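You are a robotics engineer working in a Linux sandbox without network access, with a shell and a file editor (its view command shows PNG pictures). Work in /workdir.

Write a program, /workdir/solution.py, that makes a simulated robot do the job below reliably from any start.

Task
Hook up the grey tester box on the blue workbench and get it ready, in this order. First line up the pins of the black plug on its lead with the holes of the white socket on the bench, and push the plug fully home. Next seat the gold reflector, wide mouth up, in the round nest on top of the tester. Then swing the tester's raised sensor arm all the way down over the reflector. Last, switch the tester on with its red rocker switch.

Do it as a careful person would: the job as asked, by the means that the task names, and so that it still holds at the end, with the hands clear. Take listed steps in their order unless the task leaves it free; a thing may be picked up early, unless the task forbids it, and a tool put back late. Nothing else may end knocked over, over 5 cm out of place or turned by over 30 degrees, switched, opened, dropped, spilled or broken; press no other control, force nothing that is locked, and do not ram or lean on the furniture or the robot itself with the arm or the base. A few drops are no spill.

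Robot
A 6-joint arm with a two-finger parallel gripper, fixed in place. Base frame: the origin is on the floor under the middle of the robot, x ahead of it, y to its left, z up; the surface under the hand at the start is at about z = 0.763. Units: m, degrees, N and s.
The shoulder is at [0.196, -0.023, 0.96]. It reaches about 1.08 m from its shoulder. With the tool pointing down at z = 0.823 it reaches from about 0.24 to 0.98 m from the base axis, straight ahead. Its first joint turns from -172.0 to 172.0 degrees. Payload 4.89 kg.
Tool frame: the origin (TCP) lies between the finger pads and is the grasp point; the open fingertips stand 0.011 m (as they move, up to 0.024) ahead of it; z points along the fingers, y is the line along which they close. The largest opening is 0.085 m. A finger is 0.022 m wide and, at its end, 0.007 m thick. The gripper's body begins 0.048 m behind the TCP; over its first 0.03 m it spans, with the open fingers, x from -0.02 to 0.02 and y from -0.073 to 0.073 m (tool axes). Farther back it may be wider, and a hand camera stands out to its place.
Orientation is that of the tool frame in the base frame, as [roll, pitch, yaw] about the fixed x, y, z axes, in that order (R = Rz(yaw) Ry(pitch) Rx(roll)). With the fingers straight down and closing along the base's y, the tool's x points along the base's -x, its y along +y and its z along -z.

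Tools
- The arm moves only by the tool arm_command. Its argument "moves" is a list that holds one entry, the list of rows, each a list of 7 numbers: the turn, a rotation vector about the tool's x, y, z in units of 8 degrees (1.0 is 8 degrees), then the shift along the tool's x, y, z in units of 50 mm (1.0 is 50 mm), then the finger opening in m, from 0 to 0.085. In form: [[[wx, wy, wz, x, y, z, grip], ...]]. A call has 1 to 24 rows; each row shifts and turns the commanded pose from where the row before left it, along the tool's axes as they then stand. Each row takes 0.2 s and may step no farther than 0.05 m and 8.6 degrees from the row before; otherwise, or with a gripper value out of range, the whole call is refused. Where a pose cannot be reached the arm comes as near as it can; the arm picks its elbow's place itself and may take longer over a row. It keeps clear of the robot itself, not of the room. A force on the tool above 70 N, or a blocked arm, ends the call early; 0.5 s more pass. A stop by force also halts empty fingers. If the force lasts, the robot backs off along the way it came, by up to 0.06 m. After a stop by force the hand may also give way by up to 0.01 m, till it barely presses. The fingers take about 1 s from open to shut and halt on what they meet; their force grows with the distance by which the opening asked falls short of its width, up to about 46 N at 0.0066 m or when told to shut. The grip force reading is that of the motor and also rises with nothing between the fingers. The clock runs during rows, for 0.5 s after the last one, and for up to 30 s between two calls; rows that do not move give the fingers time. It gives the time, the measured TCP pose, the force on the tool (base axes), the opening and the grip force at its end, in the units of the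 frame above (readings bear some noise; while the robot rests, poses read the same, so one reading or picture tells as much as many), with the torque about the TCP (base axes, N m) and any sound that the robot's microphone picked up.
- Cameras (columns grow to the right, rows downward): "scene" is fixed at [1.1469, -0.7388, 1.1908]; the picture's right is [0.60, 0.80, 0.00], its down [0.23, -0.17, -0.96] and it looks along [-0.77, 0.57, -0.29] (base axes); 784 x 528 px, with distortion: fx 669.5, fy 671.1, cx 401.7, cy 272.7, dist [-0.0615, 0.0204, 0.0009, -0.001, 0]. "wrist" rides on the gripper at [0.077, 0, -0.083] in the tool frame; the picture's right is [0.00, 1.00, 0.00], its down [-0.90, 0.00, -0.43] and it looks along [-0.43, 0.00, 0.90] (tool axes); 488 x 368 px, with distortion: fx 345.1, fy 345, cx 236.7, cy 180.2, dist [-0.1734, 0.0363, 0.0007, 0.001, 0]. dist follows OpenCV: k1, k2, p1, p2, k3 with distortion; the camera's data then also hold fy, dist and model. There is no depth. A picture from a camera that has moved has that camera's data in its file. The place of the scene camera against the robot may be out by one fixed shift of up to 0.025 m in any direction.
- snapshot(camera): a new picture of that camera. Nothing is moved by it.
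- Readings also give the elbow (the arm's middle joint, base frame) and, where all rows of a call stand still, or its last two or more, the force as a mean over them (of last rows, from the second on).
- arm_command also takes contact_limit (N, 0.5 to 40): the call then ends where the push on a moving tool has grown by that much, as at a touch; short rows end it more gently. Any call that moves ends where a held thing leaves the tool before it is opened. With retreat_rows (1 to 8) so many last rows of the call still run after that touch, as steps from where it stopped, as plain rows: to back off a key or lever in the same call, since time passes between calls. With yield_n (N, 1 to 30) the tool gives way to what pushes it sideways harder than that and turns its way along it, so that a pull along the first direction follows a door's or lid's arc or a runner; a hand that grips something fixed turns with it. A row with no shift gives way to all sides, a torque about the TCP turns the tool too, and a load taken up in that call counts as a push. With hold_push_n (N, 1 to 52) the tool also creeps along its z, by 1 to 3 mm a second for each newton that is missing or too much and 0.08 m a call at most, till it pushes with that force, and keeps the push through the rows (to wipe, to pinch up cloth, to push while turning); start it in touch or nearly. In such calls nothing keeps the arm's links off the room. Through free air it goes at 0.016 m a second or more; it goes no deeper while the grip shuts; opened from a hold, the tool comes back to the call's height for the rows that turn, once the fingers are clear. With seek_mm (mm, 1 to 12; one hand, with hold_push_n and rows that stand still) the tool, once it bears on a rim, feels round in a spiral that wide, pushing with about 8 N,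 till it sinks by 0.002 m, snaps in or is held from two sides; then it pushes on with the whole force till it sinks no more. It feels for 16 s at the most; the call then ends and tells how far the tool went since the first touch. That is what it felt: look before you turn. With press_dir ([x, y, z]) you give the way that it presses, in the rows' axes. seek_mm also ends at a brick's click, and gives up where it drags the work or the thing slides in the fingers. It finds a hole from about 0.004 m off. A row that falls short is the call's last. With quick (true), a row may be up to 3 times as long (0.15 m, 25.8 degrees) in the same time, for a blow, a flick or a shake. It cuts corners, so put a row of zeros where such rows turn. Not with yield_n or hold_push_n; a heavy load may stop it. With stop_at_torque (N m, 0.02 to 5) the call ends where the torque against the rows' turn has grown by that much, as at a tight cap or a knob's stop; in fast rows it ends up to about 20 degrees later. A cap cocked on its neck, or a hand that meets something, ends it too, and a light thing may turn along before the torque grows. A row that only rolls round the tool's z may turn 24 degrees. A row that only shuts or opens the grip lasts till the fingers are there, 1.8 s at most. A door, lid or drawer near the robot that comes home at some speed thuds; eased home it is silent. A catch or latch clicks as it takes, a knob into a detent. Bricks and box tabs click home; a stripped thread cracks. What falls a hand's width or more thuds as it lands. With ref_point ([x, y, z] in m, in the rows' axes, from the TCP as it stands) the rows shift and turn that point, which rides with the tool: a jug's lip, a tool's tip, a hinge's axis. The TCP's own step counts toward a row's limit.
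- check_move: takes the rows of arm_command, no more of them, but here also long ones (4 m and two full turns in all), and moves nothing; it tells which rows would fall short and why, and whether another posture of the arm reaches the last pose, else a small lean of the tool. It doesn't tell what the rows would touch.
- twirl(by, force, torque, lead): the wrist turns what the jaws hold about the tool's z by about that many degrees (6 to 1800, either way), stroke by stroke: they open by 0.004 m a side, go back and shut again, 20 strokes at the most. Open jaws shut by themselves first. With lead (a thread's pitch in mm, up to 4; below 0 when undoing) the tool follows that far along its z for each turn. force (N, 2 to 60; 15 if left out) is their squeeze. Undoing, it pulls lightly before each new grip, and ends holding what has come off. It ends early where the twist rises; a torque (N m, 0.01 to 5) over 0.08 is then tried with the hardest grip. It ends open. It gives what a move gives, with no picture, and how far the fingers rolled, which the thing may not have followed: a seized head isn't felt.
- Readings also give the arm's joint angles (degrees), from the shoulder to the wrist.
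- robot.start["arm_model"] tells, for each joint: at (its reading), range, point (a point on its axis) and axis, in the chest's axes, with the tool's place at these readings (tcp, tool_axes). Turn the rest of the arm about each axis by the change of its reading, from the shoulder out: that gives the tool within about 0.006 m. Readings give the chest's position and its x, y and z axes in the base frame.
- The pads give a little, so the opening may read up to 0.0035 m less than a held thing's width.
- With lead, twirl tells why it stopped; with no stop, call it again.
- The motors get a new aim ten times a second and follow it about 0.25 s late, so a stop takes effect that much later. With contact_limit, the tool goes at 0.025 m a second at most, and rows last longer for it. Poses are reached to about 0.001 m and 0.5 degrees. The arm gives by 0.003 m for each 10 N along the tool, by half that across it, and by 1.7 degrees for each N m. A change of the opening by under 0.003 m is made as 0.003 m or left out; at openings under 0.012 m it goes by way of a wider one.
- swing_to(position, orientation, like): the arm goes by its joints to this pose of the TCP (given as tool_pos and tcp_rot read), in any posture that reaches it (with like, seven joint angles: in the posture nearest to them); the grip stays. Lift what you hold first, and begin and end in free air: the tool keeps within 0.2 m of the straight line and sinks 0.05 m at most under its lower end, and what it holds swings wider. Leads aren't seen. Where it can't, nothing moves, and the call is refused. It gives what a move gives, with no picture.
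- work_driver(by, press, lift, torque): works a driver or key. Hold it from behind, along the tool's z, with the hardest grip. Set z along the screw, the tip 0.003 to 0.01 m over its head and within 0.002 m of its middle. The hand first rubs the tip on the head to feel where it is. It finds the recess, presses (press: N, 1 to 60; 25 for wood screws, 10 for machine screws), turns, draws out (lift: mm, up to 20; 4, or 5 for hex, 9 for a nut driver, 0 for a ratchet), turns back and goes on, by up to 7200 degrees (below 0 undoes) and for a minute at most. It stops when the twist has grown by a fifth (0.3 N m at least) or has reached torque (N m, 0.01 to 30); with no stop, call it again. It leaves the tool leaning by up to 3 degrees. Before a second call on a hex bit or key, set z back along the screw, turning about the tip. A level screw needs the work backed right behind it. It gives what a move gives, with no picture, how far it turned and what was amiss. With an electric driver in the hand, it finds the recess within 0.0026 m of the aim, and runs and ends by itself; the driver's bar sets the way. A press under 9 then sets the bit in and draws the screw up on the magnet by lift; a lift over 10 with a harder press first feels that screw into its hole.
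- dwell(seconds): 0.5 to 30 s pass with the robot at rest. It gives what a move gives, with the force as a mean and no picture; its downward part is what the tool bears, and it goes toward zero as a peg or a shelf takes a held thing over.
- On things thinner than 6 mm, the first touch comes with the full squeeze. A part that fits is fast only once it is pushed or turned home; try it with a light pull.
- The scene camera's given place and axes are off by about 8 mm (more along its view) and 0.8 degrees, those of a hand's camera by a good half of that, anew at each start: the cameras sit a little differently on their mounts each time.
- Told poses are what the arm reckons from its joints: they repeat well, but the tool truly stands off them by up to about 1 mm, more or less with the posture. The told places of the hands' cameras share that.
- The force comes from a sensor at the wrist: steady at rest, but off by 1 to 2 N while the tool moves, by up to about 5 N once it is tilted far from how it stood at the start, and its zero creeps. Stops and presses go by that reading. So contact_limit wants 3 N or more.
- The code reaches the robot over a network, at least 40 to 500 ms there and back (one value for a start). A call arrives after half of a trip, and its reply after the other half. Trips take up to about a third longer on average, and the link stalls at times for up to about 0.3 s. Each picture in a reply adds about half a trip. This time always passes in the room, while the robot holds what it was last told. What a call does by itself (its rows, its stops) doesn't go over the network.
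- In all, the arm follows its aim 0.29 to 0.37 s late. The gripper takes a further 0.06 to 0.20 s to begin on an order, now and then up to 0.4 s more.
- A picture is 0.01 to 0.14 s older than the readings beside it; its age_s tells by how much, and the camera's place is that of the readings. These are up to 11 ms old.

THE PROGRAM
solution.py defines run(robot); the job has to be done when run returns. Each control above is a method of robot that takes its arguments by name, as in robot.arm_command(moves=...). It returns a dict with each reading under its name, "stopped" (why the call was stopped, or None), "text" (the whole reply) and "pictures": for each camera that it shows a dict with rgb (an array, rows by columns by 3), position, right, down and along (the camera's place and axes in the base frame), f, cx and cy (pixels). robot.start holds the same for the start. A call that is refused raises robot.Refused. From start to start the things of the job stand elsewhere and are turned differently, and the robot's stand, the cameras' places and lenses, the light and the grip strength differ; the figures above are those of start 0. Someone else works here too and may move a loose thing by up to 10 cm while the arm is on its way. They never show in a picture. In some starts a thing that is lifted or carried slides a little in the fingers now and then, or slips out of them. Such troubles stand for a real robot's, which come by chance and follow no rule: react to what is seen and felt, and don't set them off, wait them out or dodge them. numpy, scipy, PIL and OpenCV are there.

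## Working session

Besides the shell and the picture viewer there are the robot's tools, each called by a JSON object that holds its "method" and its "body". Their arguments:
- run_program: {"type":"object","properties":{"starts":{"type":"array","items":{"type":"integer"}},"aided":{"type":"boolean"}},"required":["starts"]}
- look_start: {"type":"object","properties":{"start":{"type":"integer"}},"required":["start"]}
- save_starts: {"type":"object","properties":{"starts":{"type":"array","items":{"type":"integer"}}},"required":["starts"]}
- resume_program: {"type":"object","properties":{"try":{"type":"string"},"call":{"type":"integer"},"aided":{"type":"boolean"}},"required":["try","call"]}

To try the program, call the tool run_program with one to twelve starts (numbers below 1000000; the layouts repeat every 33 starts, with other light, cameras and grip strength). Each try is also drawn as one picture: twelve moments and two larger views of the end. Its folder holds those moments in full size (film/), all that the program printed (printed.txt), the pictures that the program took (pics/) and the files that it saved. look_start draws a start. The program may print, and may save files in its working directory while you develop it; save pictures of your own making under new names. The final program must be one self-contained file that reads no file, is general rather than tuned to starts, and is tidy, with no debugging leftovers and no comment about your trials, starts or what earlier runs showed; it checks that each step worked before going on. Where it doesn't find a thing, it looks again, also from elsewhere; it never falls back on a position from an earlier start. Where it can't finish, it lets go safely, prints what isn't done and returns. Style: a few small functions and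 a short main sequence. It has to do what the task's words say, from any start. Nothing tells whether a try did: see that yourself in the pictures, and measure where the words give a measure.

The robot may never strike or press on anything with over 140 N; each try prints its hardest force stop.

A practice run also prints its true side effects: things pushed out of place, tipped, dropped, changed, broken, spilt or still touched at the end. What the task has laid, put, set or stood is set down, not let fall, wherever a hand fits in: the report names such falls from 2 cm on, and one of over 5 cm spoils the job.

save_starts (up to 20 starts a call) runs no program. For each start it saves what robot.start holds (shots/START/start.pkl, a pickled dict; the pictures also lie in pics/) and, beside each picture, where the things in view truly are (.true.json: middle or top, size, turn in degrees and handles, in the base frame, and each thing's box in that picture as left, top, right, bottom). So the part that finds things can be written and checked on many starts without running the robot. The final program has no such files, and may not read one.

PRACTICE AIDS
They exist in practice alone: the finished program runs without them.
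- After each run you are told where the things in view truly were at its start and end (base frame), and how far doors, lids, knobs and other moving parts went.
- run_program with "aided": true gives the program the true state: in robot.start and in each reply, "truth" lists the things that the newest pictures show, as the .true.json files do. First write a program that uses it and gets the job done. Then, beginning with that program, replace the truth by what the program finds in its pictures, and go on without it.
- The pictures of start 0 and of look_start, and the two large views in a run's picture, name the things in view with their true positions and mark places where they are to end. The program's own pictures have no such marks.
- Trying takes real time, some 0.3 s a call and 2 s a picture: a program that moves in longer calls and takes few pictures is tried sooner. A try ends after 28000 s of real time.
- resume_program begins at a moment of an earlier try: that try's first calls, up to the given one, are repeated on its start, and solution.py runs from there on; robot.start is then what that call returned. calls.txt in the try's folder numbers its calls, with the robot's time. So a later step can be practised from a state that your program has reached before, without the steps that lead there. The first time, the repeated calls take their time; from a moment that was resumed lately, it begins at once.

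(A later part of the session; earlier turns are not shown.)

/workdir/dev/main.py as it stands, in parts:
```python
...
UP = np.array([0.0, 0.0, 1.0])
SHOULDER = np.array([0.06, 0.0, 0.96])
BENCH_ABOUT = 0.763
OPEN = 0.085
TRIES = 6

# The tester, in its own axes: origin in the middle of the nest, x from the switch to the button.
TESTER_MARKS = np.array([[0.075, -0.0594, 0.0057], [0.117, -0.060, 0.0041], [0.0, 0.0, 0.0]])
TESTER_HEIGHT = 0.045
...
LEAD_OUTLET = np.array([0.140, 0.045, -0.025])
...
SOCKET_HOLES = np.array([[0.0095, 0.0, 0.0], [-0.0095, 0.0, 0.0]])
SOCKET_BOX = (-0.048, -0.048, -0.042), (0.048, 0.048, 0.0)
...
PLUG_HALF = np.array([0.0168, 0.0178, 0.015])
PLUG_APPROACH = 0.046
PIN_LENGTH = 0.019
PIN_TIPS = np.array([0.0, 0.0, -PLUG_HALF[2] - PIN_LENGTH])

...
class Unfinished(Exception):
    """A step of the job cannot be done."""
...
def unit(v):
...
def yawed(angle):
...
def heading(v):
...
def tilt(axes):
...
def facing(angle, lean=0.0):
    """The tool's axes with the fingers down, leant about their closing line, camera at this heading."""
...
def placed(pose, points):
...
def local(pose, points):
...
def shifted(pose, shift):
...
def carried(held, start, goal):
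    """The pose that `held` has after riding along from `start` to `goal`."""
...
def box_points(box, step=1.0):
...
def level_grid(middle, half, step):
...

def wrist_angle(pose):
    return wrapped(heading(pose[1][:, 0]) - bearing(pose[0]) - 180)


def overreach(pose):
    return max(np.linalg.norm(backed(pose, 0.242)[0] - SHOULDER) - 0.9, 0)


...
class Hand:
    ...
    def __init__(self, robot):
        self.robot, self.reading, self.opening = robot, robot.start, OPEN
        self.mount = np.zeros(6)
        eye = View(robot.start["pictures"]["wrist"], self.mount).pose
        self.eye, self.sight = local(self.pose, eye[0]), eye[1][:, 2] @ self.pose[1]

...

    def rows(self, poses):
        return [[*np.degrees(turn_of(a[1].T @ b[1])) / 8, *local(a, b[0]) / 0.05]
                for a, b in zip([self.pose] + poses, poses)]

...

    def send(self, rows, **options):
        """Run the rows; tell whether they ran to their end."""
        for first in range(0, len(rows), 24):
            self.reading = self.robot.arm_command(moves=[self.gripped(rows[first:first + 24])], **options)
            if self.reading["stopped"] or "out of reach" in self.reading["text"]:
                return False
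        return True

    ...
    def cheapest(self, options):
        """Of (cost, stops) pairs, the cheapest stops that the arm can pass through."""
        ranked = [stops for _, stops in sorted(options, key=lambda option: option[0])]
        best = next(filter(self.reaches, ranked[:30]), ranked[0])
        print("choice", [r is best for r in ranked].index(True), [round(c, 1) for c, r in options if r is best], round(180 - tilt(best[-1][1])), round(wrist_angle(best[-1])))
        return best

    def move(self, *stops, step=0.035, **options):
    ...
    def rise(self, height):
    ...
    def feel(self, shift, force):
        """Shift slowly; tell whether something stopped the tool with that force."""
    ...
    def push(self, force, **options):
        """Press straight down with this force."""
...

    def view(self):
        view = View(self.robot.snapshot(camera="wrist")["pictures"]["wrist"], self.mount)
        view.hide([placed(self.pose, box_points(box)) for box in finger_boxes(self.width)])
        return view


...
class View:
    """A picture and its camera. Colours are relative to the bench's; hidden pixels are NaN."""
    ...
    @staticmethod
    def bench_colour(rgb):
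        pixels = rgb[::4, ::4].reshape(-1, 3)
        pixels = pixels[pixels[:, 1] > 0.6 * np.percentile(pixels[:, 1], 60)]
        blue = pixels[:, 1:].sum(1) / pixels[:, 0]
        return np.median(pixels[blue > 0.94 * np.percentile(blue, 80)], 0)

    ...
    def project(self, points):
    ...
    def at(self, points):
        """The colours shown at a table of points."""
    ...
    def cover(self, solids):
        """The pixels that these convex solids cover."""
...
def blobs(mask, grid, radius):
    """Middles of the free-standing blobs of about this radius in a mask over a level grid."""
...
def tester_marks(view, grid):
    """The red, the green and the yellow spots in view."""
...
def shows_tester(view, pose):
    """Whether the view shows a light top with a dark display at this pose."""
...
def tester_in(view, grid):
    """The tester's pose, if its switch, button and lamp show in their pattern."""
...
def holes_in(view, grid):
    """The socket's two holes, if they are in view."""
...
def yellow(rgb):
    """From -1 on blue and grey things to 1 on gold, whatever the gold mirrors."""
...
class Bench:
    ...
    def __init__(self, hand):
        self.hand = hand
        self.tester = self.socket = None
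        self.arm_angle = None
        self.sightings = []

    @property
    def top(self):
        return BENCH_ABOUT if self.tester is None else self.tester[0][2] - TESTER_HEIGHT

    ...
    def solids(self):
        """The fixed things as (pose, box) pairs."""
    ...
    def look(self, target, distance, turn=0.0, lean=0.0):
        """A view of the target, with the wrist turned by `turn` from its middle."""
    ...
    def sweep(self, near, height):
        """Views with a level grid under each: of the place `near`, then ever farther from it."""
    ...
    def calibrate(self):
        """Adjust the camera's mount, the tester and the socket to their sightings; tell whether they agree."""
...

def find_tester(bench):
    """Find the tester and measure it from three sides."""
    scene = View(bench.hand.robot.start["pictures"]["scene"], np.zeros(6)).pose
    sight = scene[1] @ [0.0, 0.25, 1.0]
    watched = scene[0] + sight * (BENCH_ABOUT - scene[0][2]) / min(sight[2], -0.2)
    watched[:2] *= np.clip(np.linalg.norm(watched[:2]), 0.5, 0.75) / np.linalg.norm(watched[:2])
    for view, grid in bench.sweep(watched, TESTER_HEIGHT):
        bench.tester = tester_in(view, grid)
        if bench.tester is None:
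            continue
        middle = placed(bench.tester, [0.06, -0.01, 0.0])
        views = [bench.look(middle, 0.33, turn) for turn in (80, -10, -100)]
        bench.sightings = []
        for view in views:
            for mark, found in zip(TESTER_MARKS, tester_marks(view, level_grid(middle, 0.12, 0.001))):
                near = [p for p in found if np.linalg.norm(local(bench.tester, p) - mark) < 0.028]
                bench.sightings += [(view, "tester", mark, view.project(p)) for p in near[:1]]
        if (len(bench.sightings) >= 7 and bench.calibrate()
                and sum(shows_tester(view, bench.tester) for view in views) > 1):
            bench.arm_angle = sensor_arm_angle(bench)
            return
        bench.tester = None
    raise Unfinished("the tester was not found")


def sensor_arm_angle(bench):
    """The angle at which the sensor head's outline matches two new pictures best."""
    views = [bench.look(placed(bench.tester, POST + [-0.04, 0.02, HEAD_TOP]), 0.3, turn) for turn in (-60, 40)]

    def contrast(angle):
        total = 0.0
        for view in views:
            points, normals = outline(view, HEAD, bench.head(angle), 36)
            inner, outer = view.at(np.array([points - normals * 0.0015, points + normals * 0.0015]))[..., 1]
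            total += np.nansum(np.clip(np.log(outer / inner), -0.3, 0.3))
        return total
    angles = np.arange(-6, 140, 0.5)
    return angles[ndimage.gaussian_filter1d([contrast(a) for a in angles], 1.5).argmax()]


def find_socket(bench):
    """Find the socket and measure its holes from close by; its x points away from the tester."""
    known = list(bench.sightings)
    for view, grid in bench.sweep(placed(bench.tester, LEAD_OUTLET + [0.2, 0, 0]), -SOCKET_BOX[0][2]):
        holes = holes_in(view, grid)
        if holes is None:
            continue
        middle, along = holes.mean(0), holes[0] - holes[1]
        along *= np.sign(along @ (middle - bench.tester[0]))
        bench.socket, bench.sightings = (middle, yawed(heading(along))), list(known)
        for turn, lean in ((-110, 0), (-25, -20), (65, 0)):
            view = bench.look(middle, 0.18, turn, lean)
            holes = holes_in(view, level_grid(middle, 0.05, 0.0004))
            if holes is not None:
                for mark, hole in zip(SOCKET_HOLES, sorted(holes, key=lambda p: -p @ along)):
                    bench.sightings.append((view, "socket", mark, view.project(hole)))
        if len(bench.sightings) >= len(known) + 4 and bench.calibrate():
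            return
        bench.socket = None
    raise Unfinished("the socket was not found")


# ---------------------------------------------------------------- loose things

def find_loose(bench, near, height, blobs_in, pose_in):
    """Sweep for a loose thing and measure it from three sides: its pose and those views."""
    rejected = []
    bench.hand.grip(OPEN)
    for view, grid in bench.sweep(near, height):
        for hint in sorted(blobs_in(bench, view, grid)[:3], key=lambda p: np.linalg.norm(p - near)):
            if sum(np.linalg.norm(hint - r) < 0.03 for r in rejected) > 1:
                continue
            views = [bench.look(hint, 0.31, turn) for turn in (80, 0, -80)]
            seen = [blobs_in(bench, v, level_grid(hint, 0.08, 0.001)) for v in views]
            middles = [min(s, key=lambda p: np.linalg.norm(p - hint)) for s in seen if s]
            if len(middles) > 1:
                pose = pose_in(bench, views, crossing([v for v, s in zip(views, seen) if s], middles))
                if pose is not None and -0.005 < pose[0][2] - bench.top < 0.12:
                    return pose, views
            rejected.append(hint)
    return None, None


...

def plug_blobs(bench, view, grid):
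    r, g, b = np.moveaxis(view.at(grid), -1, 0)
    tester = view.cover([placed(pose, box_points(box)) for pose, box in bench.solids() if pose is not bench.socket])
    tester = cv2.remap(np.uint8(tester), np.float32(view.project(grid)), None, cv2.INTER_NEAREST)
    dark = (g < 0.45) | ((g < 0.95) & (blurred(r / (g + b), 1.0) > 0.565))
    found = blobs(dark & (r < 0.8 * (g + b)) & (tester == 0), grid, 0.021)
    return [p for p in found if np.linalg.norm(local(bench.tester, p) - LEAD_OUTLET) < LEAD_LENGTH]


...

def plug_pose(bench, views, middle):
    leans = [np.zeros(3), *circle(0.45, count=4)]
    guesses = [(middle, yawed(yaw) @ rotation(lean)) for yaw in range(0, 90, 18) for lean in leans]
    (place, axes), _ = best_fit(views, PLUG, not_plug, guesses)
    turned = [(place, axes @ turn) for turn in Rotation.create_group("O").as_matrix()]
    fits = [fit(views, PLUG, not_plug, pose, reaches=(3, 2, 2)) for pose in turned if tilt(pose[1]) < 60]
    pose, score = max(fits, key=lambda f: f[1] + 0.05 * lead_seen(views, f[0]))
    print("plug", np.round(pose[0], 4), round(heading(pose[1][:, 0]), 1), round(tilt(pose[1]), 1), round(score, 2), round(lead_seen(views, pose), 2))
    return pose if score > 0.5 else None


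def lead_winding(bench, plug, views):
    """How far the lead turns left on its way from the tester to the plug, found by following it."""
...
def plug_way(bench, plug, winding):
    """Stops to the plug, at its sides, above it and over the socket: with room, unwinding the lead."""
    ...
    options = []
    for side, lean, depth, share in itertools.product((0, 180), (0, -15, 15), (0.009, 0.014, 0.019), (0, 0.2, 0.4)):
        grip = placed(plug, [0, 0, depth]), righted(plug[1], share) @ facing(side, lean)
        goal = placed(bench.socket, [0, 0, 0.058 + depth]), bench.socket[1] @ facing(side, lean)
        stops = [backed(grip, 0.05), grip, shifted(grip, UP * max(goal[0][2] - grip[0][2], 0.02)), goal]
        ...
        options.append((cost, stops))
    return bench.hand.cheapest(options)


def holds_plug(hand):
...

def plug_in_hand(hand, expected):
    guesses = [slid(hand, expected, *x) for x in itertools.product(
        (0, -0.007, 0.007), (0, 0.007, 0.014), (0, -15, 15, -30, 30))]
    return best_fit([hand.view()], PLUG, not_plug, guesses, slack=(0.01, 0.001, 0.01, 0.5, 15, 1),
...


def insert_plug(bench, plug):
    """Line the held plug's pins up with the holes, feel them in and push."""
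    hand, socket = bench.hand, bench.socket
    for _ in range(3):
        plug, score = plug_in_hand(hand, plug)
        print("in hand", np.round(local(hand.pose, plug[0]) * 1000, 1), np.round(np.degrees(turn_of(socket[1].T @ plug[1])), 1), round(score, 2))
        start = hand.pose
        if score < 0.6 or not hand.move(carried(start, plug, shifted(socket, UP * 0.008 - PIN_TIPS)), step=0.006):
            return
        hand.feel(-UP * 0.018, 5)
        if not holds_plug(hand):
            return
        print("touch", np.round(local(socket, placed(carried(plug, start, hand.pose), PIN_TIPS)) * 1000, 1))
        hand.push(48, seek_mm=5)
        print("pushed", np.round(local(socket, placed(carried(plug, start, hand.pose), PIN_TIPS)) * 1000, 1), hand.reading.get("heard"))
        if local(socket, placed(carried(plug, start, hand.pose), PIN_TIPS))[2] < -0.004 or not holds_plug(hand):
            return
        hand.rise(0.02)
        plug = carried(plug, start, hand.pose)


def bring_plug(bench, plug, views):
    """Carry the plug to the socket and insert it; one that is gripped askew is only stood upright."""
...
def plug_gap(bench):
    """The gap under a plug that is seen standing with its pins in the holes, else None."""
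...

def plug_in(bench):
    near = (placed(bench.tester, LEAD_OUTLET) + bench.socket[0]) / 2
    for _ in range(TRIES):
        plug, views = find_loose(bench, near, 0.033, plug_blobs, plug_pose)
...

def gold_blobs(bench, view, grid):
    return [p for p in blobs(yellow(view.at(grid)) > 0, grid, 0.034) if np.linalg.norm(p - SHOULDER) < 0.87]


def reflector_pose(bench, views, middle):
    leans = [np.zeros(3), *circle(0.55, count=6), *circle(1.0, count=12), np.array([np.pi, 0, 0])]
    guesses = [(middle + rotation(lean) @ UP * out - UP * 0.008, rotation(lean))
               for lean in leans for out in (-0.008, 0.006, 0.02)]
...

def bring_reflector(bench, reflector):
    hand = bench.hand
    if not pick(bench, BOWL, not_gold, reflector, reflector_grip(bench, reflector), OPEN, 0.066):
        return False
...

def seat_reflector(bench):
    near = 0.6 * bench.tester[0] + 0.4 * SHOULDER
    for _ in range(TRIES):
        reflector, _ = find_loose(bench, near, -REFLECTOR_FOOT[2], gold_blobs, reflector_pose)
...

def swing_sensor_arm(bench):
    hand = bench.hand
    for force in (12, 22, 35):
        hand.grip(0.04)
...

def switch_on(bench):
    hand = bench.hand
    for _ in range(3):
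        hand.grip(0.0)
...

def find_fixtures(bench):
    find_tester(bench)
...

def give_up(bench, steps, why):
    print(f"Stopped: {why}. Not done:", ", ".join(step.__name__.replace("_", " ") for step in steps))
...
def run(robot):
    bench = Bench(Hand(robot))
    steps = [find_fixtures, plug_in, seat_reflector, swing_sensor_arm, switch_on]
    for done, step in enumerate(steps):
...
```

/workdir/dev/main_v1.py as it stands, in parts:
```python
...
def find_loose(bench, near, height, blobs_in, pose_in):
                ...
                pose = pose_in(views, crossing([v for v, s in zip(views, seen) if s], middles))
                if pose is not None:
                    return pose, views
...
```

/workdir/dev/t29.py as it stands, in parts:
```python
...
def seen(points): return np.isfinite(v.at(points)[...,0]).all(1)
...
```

```bash
cd /workdir/dev; cp main.py main_v4.py; python - <<'E'
import re
s=open('main.py').read()
s='\n'.join(l for l in s.split('\n') if not (l.strip().startswith('print(') and 'Stopped' not in l))
def sub(old,new):
    global s
    assert s.count(old)==1,(s.count(old),old)
    s=s.replace(old,new)
def between(a,b,new):
    global s
    i=s.index(a); j=s.index(b,i) if b else len(s)
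    s=s[:i]+new+s[j:]

sub('''OPEN = 0.085
TRIES = 6
''','''OPEN = 0.085
PLUG_OPENING = 0.046
TRIES = 6
''')
sub("PLUG_APPROACH = 0.046\n","")
s=s.replace("PLUG_APPROACH","PLUG_OPENING")
sub('''PIN_LENGTH = 0.019
PIN_TIPS = np.array([0.0, 0.0, -PLUG_HALF[2] - PIN_LENGTH])''','''PIN_TIPS = np.array([0.0, 0.0, -0.034])''')
sub('''        best = next(filter(self.reaches, ranked[:30]), ranked[0])
        return best
''','''        return next(filter(self.reaches, ranked[:30]), ranked[0])
''')
sub('''def overreach(pose):
''','''def overreach(pose):
    """How far the wrist would lie beyond the arm's easy reach."""
''')
sub('''def wrist_angle(pose):
''','''def wrist_angle(pose):
    """The angle of the arm's last joint from the middle of its range."""
''')
sub('''    def rows(self, poses):
''','''    def rows(self, poses):
        """The turns and shifts that lead from the present pose through these."""
''')
sub('''    def view(self):
''','''    def view(self):
        """A new picture of the wrist camera, with the fingers masked."""
''')
sub('''    def bench_colour(rgb):
''','''    def bench_colour(rgb):
        """The colour of the bluest part of the picture that is not in shadow."""
''')

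between('def find_tester(bench):','def sensor_arm_angle','''def watched_place(robot):
    """The place at bench height that the scene camera is aimed at, brought within easy reach."""
    eye, axes = View(robot.start["pictures"]["scene"], np.zeros(6)).pose
    sight = axes @ [0.0, 0.25, 1.0]
    place = eye + sight * (BENCH_ABOUT - eye[2]) / min(sight[2], -0.2)
    place[:2] = unit(place[:2]) * np.clip(np.linalg.norm(place[:2]), 0.5, 0.75)
    return place


def measure_tester(bench):
    """Sight the tester's marks from three sides; tell whether they bear it out."""
    middle = placed(bench.tester, [0.06, -0.01, 0.0])
    views = [bench.look(middle, 0.33, turn) for turn in (80, -10, -100)]
    bench.sightings = []
    for view in views:
        for mark, found in zip(TESTER_MARKS, tester_marks(view, level_grid(middle, 0.12, 0.001))):
            near = [p for p in found if np.linalg.norm(local(bench.tester, p) - mark) < 0.028]
            bench.sightings += [(view, "tester", mark, view.project(p)) for p in near[:1]]
    return (len(bench.sightings) >= 7 and bench.calibrate()
            and sum(shows_tester(view, bench.tester) for view in views) > 1)


def find_tester(bench):
    for view, grid in bench.sweep(watched_place(bench.hand.robot), TESTER_HEIGHT):
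        bench.tester = tester_in(view, grid)
        if bench.tester is not None and measure_tester(bench):
            bench.arm_angle = sensor_arm_angle(bench)
            return
        bench.tester, bench.hand.mount[:] = None, 0
    raise Unfinished("the tester was not found")


''')
between('def find_socket(bench):','# ---------------------------------------------------------------- loose things','''def measure_socket(bench):
    """Sight the socket's holes from three sides and close by; tell whether they bear it out."""
    middle, along = bench.socket[0], bench.socket[1][:, 0]
    count = len(bench.sightings)
    for turn, lean in ((-110, 0), (-25, -20), (65, 0)):
        view = bench.look(middle, 0.18, turn, lean)
        holes = holes_in(view, level_grid(middle, 0.05, 0.0004))
        if holes is not None:
            for mark, hole in zip(SOCKET_HOLES, sorted(holes, key=lambda p: -p @ along)):
                bench.sightings.append((view, "socket", mark, view.project(hole)))
    return len(bench.sightings) >= count + 4 and bench.calibrate()


def find_socket(bench):
    """Find the socket; its x points away from the tester."""
    known = list(bench.sightings)
    for view, grid in bench.sweep(placed(bench.tester, LEAD_OUTLET + [0.2, 0, 0]), -SOCKET_BOX[0][2]):
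        holes = holes_in(view, grid)
        if holes is None:
            continue
        middle, along = holes.mean(0), holes[0] - holes[1]
        bench.socket = middle, yawed(heading(along * (along @ (middle - bench.tester[0]))))
        if measure_socket(bench):
            return
        bench.socket, bench.sightings = None, list(known)
        bench.calibrate()
    raise Unfinished("the socket was not found")


''')
sub('''def plug_blobs(bench, view, grid):
    r, g, b = np.moveaxis(view.at(grid), -1, 0)
    tester = view.cover([placed(pose, box_points(box)) for pose, box in bench.solids() if pose is not bench.socket])
''','''def plug_blobs(bench, view, grid):
    """Dark blobs of the plug's size, off the tester and within its lead's length."""
    r, g, b = np.moveaxis(view.at(grid), -1, 0)
    tester = view.cover([placed(pose, box_points(box))
                         for pose, box in bench.solids() if pose is not bench.socket])
''')
sub('''def plug_pose(bench, views, middle):
''','''def plug_pose(bench, views, middle):
    """The plug's pose, if a block of its size shows here; the lead tells which way round it is."""
''')
sub('''    return pose if score > 0.5 else None


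def lead_winding''','''    return pose if score > 0.5 and 0.01 < pose[0][2] - bench.top < 0.12 else None


def lead_winding''')
sub('''                if pose is not None and -0.005 < pose[0][2] - bench.top < 0.12:''','''                if pose is not None:''')
sub('''    return pose if score > 0.5 else None
''','''    return pose if score > 0.5 and -0.005 < pose[0][2] - bench.top < 0.12 else None
''')
sub('''    for side, lean, depth, share in itertools.product((0, 180), (0, -15, 15), (0.009, 0.014, 0.019), (0, 0.2, 0.4)):
''','''    for side, lean, depth, share in itertools.product(
            (0, 180), (0, -15, 15), (0.009, 0.014, 0.019), (0, 0.2, 0.4)):
''')
sub('''def plug_in_hand(hand, expected):
''','''def plug_in_hand(hand, expected):
    """The held plug's pose, allowing for a slide in the fingers, and how well it matches."""
''')
between('def insert_plug','def bring_plug','''def insert_plug(bench, plug):
    """Line the held plug's pins up with the holes, feel them in and push."""
    hand, above = bench.hand, shifted(bench.socket, UP * 0.008 - PIN_TIPS)
    for _ in range(3):
        plug, score = plug_in_hand(hand, plug)
        start = hand.pose
        if score < 0.6 or not hand.move(carried(start, plug, above), step=0.006):
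            return
        hand.feel(-UP * 0.018, 5)
        if not holds_plug(hand):
            return
        hand.push(48, seek_mm=5)
        tips = local(bench.socket, placed(carried(plug, start, hand.pose), PIN_TIPS))
        if tips[2] < -0.004 or not holds_plug(hand):
            return
        hand.rise(0.02)
        plug = carried(plug, start, hand.pose)


''')
sub('''def gold_blobs(bench, view, grid):
    return [p for p in blobs(yellow(view.at(grid)) > 0, grid, 0.034) if np.linalg.norm(p - SHOULDER) < 0.87]
''','''def gold_blobs(bench, view, grid):
    """Yellow blobs of the reflector's size that the arm can reach."""
    return [p for p in blobs(yellow(view.at(grid)) > 0, grid, 0.034) if np.linalg.norm(p - SHOULDER) < 0.87]
''')
sub('''def reflector_pose(bench, views, middle):
''','''def reflector_pose(bench, views, middle):
    """The reflector's pose, if it shows here: upright, on its side or on its mouth."""
''')
sub('''def bring_reflector(bench, reflector):
''','''def bring_reflector(bench, reflector):
    """Carry the reflector to the nest and set it in; tell whether it got there."""
''')
sub('''def swing_sensor_arm(bench):
''','''def swing_sensor_arm(bench):
    """Take the sensor arm round by its knob, harder each time, until it is seen at its stop."""
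''')
sub('''def plug_in(bench):
''','''def plug_in(bench):
    """Find, bring and insert the plug until it is seen fully home."""
''')
sub('''def seat_reflector(bench):
''','''def seat_reflector(bench):
    """Find and bring the reflector until it is seen mouth up in the nest."""
''')
sub('''def switch_on(bench):
''','''def switch_on(bench):
    """Press the raised end of the rocker until the display is seen lit."""
''')
between('def find_fixtures','def give_up','')
sub("steps = [find_fixtures, plug_in,","steps = [find_tester, find_socket, plug_in,")
open('main.py','w').write(s.rstrip('\n')+'\n')
E
awk 'length>115{print FILENAME": "FNR": "length}' main.py; grep -n "print" main.py; python -m pyflakes main.py 2>&1 | head; wc -l main.py; sed -n '/^# -* loose things/,$p' main.py
```

```text
main.py: 1010: 116
1115:    print(f"Stopped: {why}. Not done:", ", ".join(step.__name__.replace("_", " ") for step in steps))
python3.13: No module named pyflakes
1127 main.py
# ---------------------------------------------------------------- loose things

def find_loose(bench, near, height, blobs_in, pose_in):
    """Sweep for a loose thing and measure it from three sides: its pose and those views."""
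    rejected = []
    bench.hand.grip(OPEN)
    for view, grid in bench.sweep(near, height):
        for hint in sorted(blobs_in(bench, view, grid)[:3], key=lambda p: np.linalg.norm(p - near)):
            if sum(np.linalg.norm(hint - r) < 0.03 for r in rejected) > 1:
                continue
            views = [bench.look(hint, 0.31, turn) for turn in (80, 0, -80)]
            seen = [blobs_in(bench, v, level_grid(hint, 0.08, 0.001)) for v in views]
            middles = [min(s, key=lambda p: np.linalg.norm(p - hint)) for s in seen if s]
            if len(middles) > 1:
                pose = pose_in(bench, views, crossing([v for v, s in zip(views, seen) if s], middles))
                if pose is not None:
                    return pose, views
            rejected.append(hint)
    return None, None


def pick(bench, shape, shade, pose, grip, opening, squeeze):
    """Take hold of the thing if it is still there; tell whether the fingers have shut on it."""
    hand = bench.hand
    hand.grip(opening)
    bench.go(backed(grip, 0.055))
    seen, score = fit([hand.view()], shape, shade, pose, slack=(0.002,) * 3 + (2,) * 3, reaches=(6, 4, 3, 3))
    if score < 0.4 or np.linalg.norm(seen[0] - pose[0]) > 0.005:
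        return False
    hand.move(grip, step=0.005, contact_limit=6)
    if np.linalg.norm(hand.pose[0] - grip[0]) > 0.004:
        hand.let_go(opening)
        return False
    hand.grip(squeeze)
    return True


def set_down(bench):
    """Lower whatever is in the fingers until it rests on something."""
    hand = bench.hand
    if hand.width > hand.opening + 0.003:
        hand.feel(UP * min(bench.top + 0.025 - hand.pose[0][2], 0), 4)


def slid(hand, held, x, z, turn):
    """The held thing's pose after a slide along the pads and a turn between them."""
    place = placed(hand.pose, local(hand.pose, held[0]) * [1, 0, 1] + [x, 0, z])
    return place, rotation(hand.pose[1][:, 1] * np.radians(turn)) @ held[1]


# ---------------------------------------------------------------- the plug

def plug_blobs(bench, view, grid):
    """Dark blobs of the plug's size, off the tester and within its lead's length."""
    r, g, b = np.moveaxis(view.at(grid), -1, 0)
    tester = view.cover([placed(pose, box_points(box))
                         for pose, box in bench.solids() if pose is not bench.socket])
    tester = cv2.remap(np.uint8(tester), np.float32(view.project(grid)), None, cv2.INTER_NEAREST)
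    dark = (g < 0.45) | ((g < 0.95) & (blurred(r / (g + b), 1.0) > 0.565))
    found = blobs(dark & (r < 0.8 * (g + b)) & (tester == 0), grid, 0.021)
    return [p for p in found if np.linalg.norm(local(bench.tester, p) - LEAD_OUTLET) < LEAD_LENGTH]


def lead_seen(views, pose):
    """How plainly a dark lead leaves the plug along its -x."""
    stub = placed(pose, [[(-x, y, 0.0) for x in np.arange(0.02, 0.034, 0.002)] for y in (-0.007, 0, 0.007)])
    lines = [not_plug(view.at(stub)) for view in views]
    return np.nansum([np.clip(np.log(np.minimum(s[0], s[2]) / s[1]), -0.1, 0.3) for s in lines])


def plug_pose(bench, views, middle):
    """The plug's pose, if a block of its size shows here; the lead tells which way round it is."""
    leans = [np.zeros(3), *circle(0.45, count=4)]
    guesses = [(middle, yawed(yaw) @ rotation(lean)) for yaw in range(0, 90, 18) for lean in leans]
    (place, axes), _ = best_fit(views, PLUG, not_plug, guesses)
    turned = [(place, axes @ turn) for turn in Rotation.create_group("O").as_matrix()]
    fits = [fit(views, PLUG, not_plug, pose, reaches=(3, 2, 2)) for pose in turned if tilt(pose[1]) < 60]
    pose, score = max(fits, key=lambda f: f[1] + 0.05 * lead_seen(views, f[0]))
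    return pose if score > 0.5 and 0.01 < pose[0][2] - bench.top < 0.12 else None


def lead_winding(bench, plug, views):
    """How far the lead turns left on its way from the tester to the plug, found by following it."""
    outlet = placed(bench.tester, LEAD_OUTLET)
    point, back = placed(plug, [-PLUG_HALF[0], 0, 0]), heading(-plug[1][:, 0])
    start = back
    for _ in range(18):
        point[2] = max(point[2] - 0.002, bench.top + 0.006)
        bends = np.arange(-28, 29, 4)
        ahead = np.array([point + np.outer([0.006, 0.010, 0.014], yawed(back + b)[:, 0]) for b in bends])
        shades = np.nan_to_num([not_plug(view.at(ahead)) for view in views], nan=0.7)
        back += bends[(shades.mean((0, 2)) + 0.0005 * np.abs(bends)).argmin()]
        point = point + 0.008 * yawed(back)[:, 0]
    back += wrapped(heading(outlet - point) - back)
    back += wrapped(heading(-bench.tester[1][:, 0]) - back)
    return start - back


def plug_way(bench, plug, winding):
    """Stops to the plug, at its sides, above it and over the socket: with room, unwinding the lead."""
    unwind = wrapped(heading(bench.socket[1][:, 0]) - heading(plug[1][:, 0]) + winding) - winding
    options = []
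    for side, lean, depth, share in itertools.product(
            (0, 180), (0, -15, 15), (0.009, 0.014, 0.019), (0, 0.2, 0.4)):
        grip = placed(plug, [0, 0, depth]), righted(plug[1], share) @ facing(side, lean)
        goal = placed(bench.socket, [0, 0, 0.058 + depth]), bench.socket[1] @ facing(side, lean)
        stops = [backed(grip, 0.05), grip, shifted(grip, UP * max(goal[0][2] - grip[0][2], 0.02)), goal]
        cost = (4000 * max(0.004 - bench.room(path(stops, 0.01), PLUG_OPENING), 0)
                + 20 * (abs(spin_between(grip, goal) - unwind) > 180) + strain(grip) + strain(goal)
                + 1.5 * share * tilt(plug[1]) + 0.4 * abs(lean) + 100 * depth + side / 360)
        options.append((cost, stops))
    return bench.hand.cheapest(options)


def holds_plug(hand):
    return 0.031 < hand.width < 0.039


def plug_in_hand(hand, expected):
    """The held plug's pose, allowing for a slide in the fingers, and how well it matches."""
    guesses = [slid(hand, expected, *x) for x in itertools.product(
        (0, -0.007, 0.007), (0, 0.007, 0.014), (0, -15, 15, -30, 30))]
    return best_fit([hand.view()], PLUG, not_plug, guesses, slack=(0.01, 0.001, 0.01, 0.5, 15, 1),
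                    reaches=(14, 10, 8, 6, 4, 3, 3, 3))


def insert_plug(bench, plug):
    """Line the held plug's pins up with the holes, feel them in and push."""
    hand, above = bench.hand, shifted(bench.socket, UP * 0.008 - PIN_TIPS)
    for _ in range(3):
        plug, score = plug_in_hand(hand, plug)
        start = hand.pose
        if score < 0.6 or not hand.move(carried(start, plug, above), step=0.006):
            return
        hand.feel(-UP * 0.018, 5)
        if not holds_plug(hand):
            return
        hand.push(48, seek_mm=5)
        tips = local(bench.socket, placed(carried(plug, start, hand.pose), PIN_TIPS))
        if tips[2] < -0.004 or not holds_plug(hand):
            return
        hand.rise(0.02)
        plug = carried(plug, start, hand.pose)


def bring_plug(bench, plug, views):
    """Carry the plug to the socket and insert it; one that is gripped askew is only stood upright."""
    hand = bench.hand
    _, grip, *stops = plug_way(bench, plug, lead_winding(bench, plug, views))
    if not pick(bench, PLUG, not_plug, plug, grip, PLUG_OPENING, 0.0):
        return False
    start = hand.pose
    if hand.width > 0.039:
        hand.move(carried(start, plug, (plug[0] + UP * 0.02, righted(plug[1]))), step=0.004)
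    arrived = holds_plug(hand) and hand.move(*stops, step=0.02) and holds_plug(hand)
    if arrived:
        squared = rotation(np.cross(plug[1][:, 1], grip[1][:, 1]) * np.sign(plug[1][:, 1] @ grip[1][:, 1]))
        insert_plug(bench, carried((plug[0], squared @ plug[1]), start, hand.pose))
    if "sank" not in (hand.reading["stopped"] or ""):
        set_down(bench)
    hand.let_go(0.055)
    return arrived


def plug_gap(bench):
    """The gap under a plug that is seen standing with its pins in the holes, else None."""
    home = shifted(bench.socket, UP * PLUG_HALF[2])
    bench.hand.grip(OPEN)
    views = [bench.look(home[0], 0.2, turn, -15) for turn in (-60, 30)]
    guesses = [shifted(home, UP * z) for z in np.arange(0, 0.018, 0.004)]
    plug, score = best_fit(views, PLUG, not_plug, guesses, slack=(0.003, 0.003, 0.01, 5, 5, 3))
    tips, gap = local(bench.socket, placed(plug, PIN_TIPS)), plug[0][2] - home[0][2]
    askew = np.degrees(np.linalg.norm(turn_of(home[1].T @ plug[1])))
    return gap if score > 0.55 and np.linalg.norm(tips[:2]) < 0.003 and tips[2] < -0.003 and askew < 10 else None


def press_plug_home(bench):
    """Press on the plug's back until no gap is seen; tell whether it is home."""
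    hand = bench.hand
    for _ in range(3):
        gap = plug_gap(bench)
        if gap is None or gap < 0.001:
            return gap is not None
        hand.grip(0.0)
        over = gap + 2 * PLUG_HALF[2] + tip_reach(0.0) + 0.01
        bench.go((bench.socket[0] + UP * over, bench.socket[1] @ facing(0)))
        hand.feel(-UP * 0.02, 5)
        hand.push(52)
        hand.rise(0.08)
    return False


def plug_in(bench):
    """Find, bring and insert the plug until it is seen fully home."""
    near = (placed(bench.tester, LEAD_OUTLET) + bench.socket[0]) / 2
    for _ in range(TRIES):
        plug, views = find_loose(bench, near, 0.033, plug_blobs, plug_pose)
        if plug is None:
            raise Unfinished("the plug was not found")
        arrived = bring_plug(bench, plug, views)
        near = bench.hand.pose[0]
        if arrived and press_plug_home(bench):
            return
    raise Unfinished("the plug did not go home")


# ---------------------------------------------------------------- the reflector

def gold_blobs(bench, view, grid):
    """Yellow blobs of the reflector's size that the arm can reach."""
    return [p for p in blobs(yellow(view.at(grid)) > 0, grid, 0.034) if np.linalg.norm(p - SHOULDER) < 0.87]


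def reflector_pose(bench, views, middle):
    """The reflector's pose, if it shows here: upright, on its side or on its mouth."""
    leans = [np.zeros(3), *circle(0.55, count=6), *circle(1.0, count=12), np.array([np.pi, 0, 0])]
    guesses = [(middle + rotation(lean) @ UP * out - UP * 0.008, rotation(lean))
               for lean in leans for out in (-0.008, 0.006, 0.02)]
    pose, score = best_fit(views, BOWL, not_gold, guesses, reaches=(10, 8, 6, 4, 3, 3, 3))
    if placed(pose, REFLECTOR_FOOT)[2] < bench.top - 0.02:
        pose, score = fit(views, BOWL, not_gold, (pose[0], pose[1] * [1, -1, -1]))
    return pose if score > 0.5 and -0.005 < pose[0][2] - bench.top < 0.12 else None


def reflector_in_hand(hand, expected):
    """The pose near the expected one whose bowl covers the gold in the picture best."""
    view = hand.view()
    gold = yellow(view.rgb)

    def pose_at(x):
        place, axes = slid(hand, expected, 0.004 * x[0], 0.004 * x[1], 10 * x[2])
        return place, rotation(np.cross(hand.pose[1][:, 1], axes[:, 2]) * 0.07 * x[3]) @ axes

    def misfit(x):
        bowl, mouth, hole = (view.cover([placed(pose_at(x), ring)]) for ring in (BOWL[0], MOUTH, FOOT_HOLE))
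        return 60 * x @ x - gold[bowl & ~(mouth & hole)].sum()

    x = min(map(np.array, itertools.product(range(-2, 3), range(-1, 5), range(-5, 6), [0])), key=misfit)
    x = minimize(misfit, x, method="Nelder-Mead", options=dict(initial_simplex=x + 0.7 * np.eye(5, 4))).x
    return pose_at(x)


def over_nest(bench, reflector):
    """The pose in which the tool has most room while its reflector hangs upright over the nest."""
    mouth = bench.tester[0] + UP * (NEST_BOX[1][2] + 0.015) - REFLECTOR_FOOT
    options = []
    for turn in range(0, 360, 15):
        pose = carried(bench.hand.pose, reflector, (mouth, yawed(turn) @ righted(reflector[1])))
        stops = [pose, shifted(pose, -UP * 0.028), backed(pose, 0.06)]
        options.append((1000 * max(0.02 - bench.room(stops, OPEN), 0) + strain(stops[-1])
                        - bench.head(0)[1][:, 0] @ pose[1][:, 0], stops))
    return bench.hand.cheapest(options)[0]


def reflector_grip(bench, reflector):
    """A grip across the rim that has room, with the tool as upright as may be before and after."""
    axes = reflector[1] @ yawed(heading(UP @ reflector[1]))
    if tilt(axes) < 8:
        axes = bench.head(0)[1]
    options = []
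    for turn, lean in itertools.product(range(0, 360, 30), (0, -20, 20, -35, 35, 48, 58)):
        tool = axes @ facing(turn, lean)
        grip = reflector[0] + tool[:, 2] * 0.006, tool
        stops = [backed(grip, 0.06), grip]
        options.append((4000 * max(0.008 - bench.room(path(stops, 0.02), OPEN), 0) + strain(grip)
                        + ((lean - 3) ** 2 + (180 - tilt(tool)) ** 2) / 200 + abs(wrapped(turn)) / 360, stops))
    return bench.hand.cheapest(options)[1]


def way_to(bench, goal):
    """Stops that lift the hand and take it to the goal round the sensor arm."""
    start = bench.hand.pose
    lifted = np.r_[start[0][:2], max(goal[0][2], start[0][2] + 0.025)], start[1]
    options = []
    for via in [0.5 * (lifted[0] - goal[0]), *circle(0.15, count=12), *circle(0.3, count=12)]:
        stops = [lifted, shifted(goal, via), goal]
        length = np.linalg.norm(goal[0] + via - lifted[0]) + np.linalg.norm(via)
        options.append((length + 50 * max(0.025 - bench.room(path(stops, 0.03), OPEN), 0), stops))
    return bench.hand.cheapest(options)


def holds_reflector(hand):
    return 0.0685 < hand.width < 0.079


def lower_reflector(bench, reflector):
    """Bring the held reflector's foot over the nest and down into it."""
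    hand = bench.hand
    for _ in range(3):
        start, reflector = hand.pose, reflector_in_hand(hand, reflector)
        hand.move(over_nest(bench, reflector), step=0.006)
        if holds_reflector(hand):
            hand.feel(-UP * 0.036, 4)
        foot = local(bench.tester, placed(carried(reflector, start, hand.pose), REFLECTOR_FOOT))
        if foot[2] < 0.005 or not holds_reflector(hand):
            return
        hand.rise(0.028 - foot[2])
        reflector = carried(reflector, start, hand.pose)
    set_down(bench)


def bring_reflector(bench, reflector):
    """Carry the reflector to the nest and set it in; tell whether it got there."""
    hand = bench.hand
    if not pick(bench, BOWL, not_gold, reflector, reflector_grip(bench, reflector), OPEN, 0.066):
        return False
    start = hand.pose
    arrived = holds_reflector(hand) and hand.move(*way_to(bench, over_nest(bench, reflector)), step=0.02)
    if arrived:
        lower_reflector(bench, carried(reflector, start, hand.pose))
    else:
        set_down(bench)
    hand.let_go(OPEN)
    return arrived


def lay_on_side(bench, reflector):
    """Take a reflector that stands on its mouth by the rim and roll it over the rim's edge."""
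    options = []
    for turn in range(0, 360, 20):
        tool = facing(turn, -20)
        grip = reflector[0] - tool @ [0.011, 0.0, tip_reach(0.073)], tool
        edge = reflector[0] + yawed(turn) @ [-0.037, 0.0, 0.0]
        roll = [carried(grip, (edge, tool), (edge + UP * 0.002, facing(turn, lean))) for lean in range(-10, 71, 10)]
        stops = [backed(grip, 0.06), grip, *roll, backed(roll[-1], 0.06)]
        options.append((4000 * max(0.008 - bench.room(stops, OPEN), 0) + abs(wrist_angle(grip)) / 360, stops))
    _, grip, *roll, _ = bench.hand.cheapest(options)
    if pick(bench, BOWL, not_gold, reflector, grip, OPEN, 0.064):
        bench.hand.move(*roll, contact_limit=15)
        bench.hand.let_go(OPEN)


def reflector_seated(bench):
    """Whether the reflector's rim is seen where it lies when the foot is down in the nest."""
    home = shifted(bench.tester, -REFLECTOR_FOOT)
    views = [bench.look(home[0], 0.3, turn) for turn in (80, 0, -80)]
    (place, axes), score = fit(views, BOWL, not_gold, home, slack=(0.001,) * 3 + (1,) * 3, reaches=(3, 3))
    return score > 0.45 and np.linalg.norm(place - home[0]) < 0.004 and tilt(axes) < 6


def seat_reflector(bench):
    """Find and bring the reflector until it is seen mouth up in the nest."""
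    near = 0.6 * bench.tester[0] + 0.4 * SHOULDER
    for _ in range(TRIES):
        reflector, _ = find_loose(bench, near, -REFLECTOR_FOOT[2], gold_blobs, reflector_pose)
        if reflector is None:
            raise Unfinished("the gold reflector was not found")
        if tilt(reflector[1]) > 110:
            lay_on_side(bench, reflector)
            near = reflector[0]
            continue
        arrived = bring_reflector(bench, reflector)
        near = bench.hand.pose[0]
        if arrived and reflector_seated(bench):
            return
    raise Unfinished("the reflector is not seated")


# ---------------------------------------------------------------- the sensor arm and the switch

def lead_knob(bench, force):
    """With the knob loosely between the fingers, lead it round and push it to its stop."""
    hand = bench.hand
    for _ in range(TRIES):
        out = local(bench.tester, hand.pose[0]) - POST
        angle = wrapped(heading(-POST) - heading(out))
        if angle > 6:
            hand.move(*[bench.at_knob(a) for a in np.arange(angle, 1, -3)])
        else:
            hand.move(*[bench.at_knob(a) for a in np.arange(angle, -9, -1.5)], contact_limit=force)
        if angle <= 6 and not hand.lost:
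            return


def swing_sensor_arm(bench):
    """Take the sensor arm round by its knob, harder each time, until it is seen at its stop."""
    hand = bench.hand
    for force in (12, 22, 35):
        hand.grip(0.04)
        knob = bench.at_knob(bench.arm_angle)
        bench.go(shifted(knob, UP * 0.04))
        if not hand.feel(knob[0] - hand.pose[0], 6):
            hand.grip(0.022)
            lead_knob(bench, force)
        hand.let_go(0.04)
        hand.grip(OPEN)
        bench.arm_angle = sensor_arm_angle(bench)
        if bench.arm_angle < 2:
            return
    raise Unfinished("the sensor arm is not at its stop")


def display_lit(bench):
    """Whether bright figures stand out on the tester's display."""
    glass = placed(bench.tester, box_points(DISPLAY_BOX, 0.0005))
    bench.go(bench.hand.viewpoint(glass.mean(0), 0.28, heading(-bench.tester[1][:, 0]), 10))
    dark, bright = np.nanpercentile(bench.hand.view().at(glass[:, None])[..., 1], [15, 92])
    return bright - dark > 0.25


def press_rocker(hand):
    """Press ever harder, until the rocker has tipped and gives no more."""
    hand.feel(-UP * 0.02, 3)
    heights = [hand.pose[0][2]]
    for force in (10, 16, 24, 32, 40):
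        hand.feel(-UP * 0.02, force)
        heights.append(hand.pose[0][2])
        if heights[0] - heights[-1] > 0.002 and heights[-2] - heights[-1] < 0.0008:
            return


def switch_on(bench):
    """Press the raised end of the rocker until the display is seen lit."""
    hand = bench.hand
    for _ in range(3):
        hand.grip(0.0)
        bench.go((placed(bench.tester, ROCKER_ON_END + UP * (tip_reach(0.0) + 0.012)),
                  bench.tester[1] @ facing(180)))
        press_rocker(hand)
        hand.rise(0.06)
        if display_lit(bench):
            return
    raise Unfinished("the tester's display did not light up")


# ---------------------------------------------------------------- the job

def give_up(bench, steps, why):
    print(f"Stopped: {why}. Not done:", ", ".join(step.__name__.replace("_", " ") for step in steps))
    set_down(bench)
    bench.hand.let_go(OPEN)


def run(robot):
    bench = Bench(Hand(robot))
    steps = [find_tester, find_socket, plug_in, seat_reflector, swing_sensor_arm, switch_on]
    for done, step in enumerate(steps):
        try:
            step(bench)
        except (Unfinished, robot.Refused, np.linalg.LinAlgError) as why:
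            return give_up(bench, steps[done:], why)
```

```bash
cd /workdir/dev; python - <<'E'
s=open('main.py').read()
def sub(old,new):
    global s
    assert s.count(old)==1,(s.count(old),old)
    s=s.replace(old,new)
sub('''        self.mount = np.zeros(6)
        eye =''','''        self.mount, self.sounds = np.zeros(6), ""
        eye =''')
sub('''**options)
            if self.reading["stopped"] or''','''**options)
            self.sounds += str(self.reading.get("heard"))
            if self.reading["stopped"] or''')
sub('''    """Press on the plug's back until no gap is seen; tell whether it is home."""
    hand = bench.hand
    for _ in range(3):
        gap = plug_gap(bench)
        if gap is None or gap < 0.001:
            return gap is not None
''','''    """Press on the plug's back if it has not snapped in or a gap is seen; tell whether it is home."""
    hand = bench.hand
    for presses in range(4):
        gap = plug_gap(bench)
        if gap is None:
            return False
        if gap < 0.001 and (presses or "snap" in hand.sounds):
            return True
''')
sub('''    hand, above = bench.hand, shifted(bench.socket, UP * 0.008 - PIN_TIPS)
''','''    hand, above = bench.hand, shifted(bench.socket, UP * 0.008 - PIN_TIPS)
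    hand.sounds = ""
''')
sub('''    if score < 0.4 or np.linalg.norm(seen[0] - pose[0]) > 0.005:
        return False
''','''    moved = score < 0.4 or np.linalg.norm(seen[0] - pose[0]) > 0.005
    if moved and np.linalg.norm(pose[0] - bench.doubted) > 0.004:
        bench.doubted = pose[0]
        return False
''')
sub('''        self.sightings = []

    @property
    def top''','''        self.sightings = []
        self.doubted = np.zeros(3)

    @property
    def top''')
sub('''    """Take hold of the thing if it is still there; tell whether the fingers have shut on it."""''','''    """Take hold of the thing; tell whether the fingers have shut on it.

    A thing that seems to have moved is left, unless it has been measured again in the same place.
    """''')
sub('''        roll = [carried(grip, (edge, tool), (edge + UP * 0.002, facing(turn, lean))) for lean in range(-10, 71, 10)]
''','''        roll = [carried(grip, (edge, tool), (edge + UP * 0.002, facing(turn, lean)))
                for lean in range(-10, 71, 10)]
''')
open('main.py','w').write(s)
E
cat > trace.py <<'E'

def _trace():
    import functools
    def short(x):
        if isinstance(x, tuple) and len(x) == 2 and getattr(x[1], "shape", None) == (3, 3):
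            return "%s yaw %.1f tilt %.1f" % (np.round(x[0], 4), heading(x[1][:, 0]), tilt(x[1]))
        if isinstance(x, tuple): return " ".join(short(y) for y in x)
        return "%.4f" % x if isinstance(x, (float, np.floating)) else str(x)
    def wrap(name, after=None):
        f = globals()[name]
        @functools.wraps(f)
        def g(*a, **k):
            r = f(*a, **k)
            print(name, after(a, r) if after else short(r))
            return r
        globals()[name] = g
    for n in "measure_tester measure_socket sensor_arm_angle best_fit plug_pose reflector_pose plug_gap reflector_seated display_lit press_plug_home".split(): wrap(n)
    wrap("pick", lambda a, r: "%s width %.4f" % (r, a[0].hand.width))
    wrap("find_socket", lambda a, r: "found %s %s %s %s %.2f %.2f" % (np.round(a[0].tester[0], 4), np.round(a[0].socket[0], 4), a[0].arm_angle, np.round(a[0].hand.mount * 1000, 2), heading(a[0].tester[1][:, 0]), heading(a[0].socket[1][:, 0])))
_trace()
E
grep -h " off " ../runs/01[3-9]*/dbg.txt ../runs/02*/dbg.txt | awk '{print $NF}' | sort -n | tr '\n' ' '; echo; cat main.py trace.py wrap.py > ../solution.py; python -c "import ast;ast.parse(open('../solution.py').read())"
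```

```text
0.21 0.23 0.63 0.63 0.67 0.67 0.67 0.67 0.68 0.68 0.68 0.69 0.69 0.69 0.7 0.7 0.71 0.71 0.72 0.72 0.72 0.72 0.72 0.72 0.74 0.74 0.74 0.74 0.75 0.75 0.75 0.75 
```

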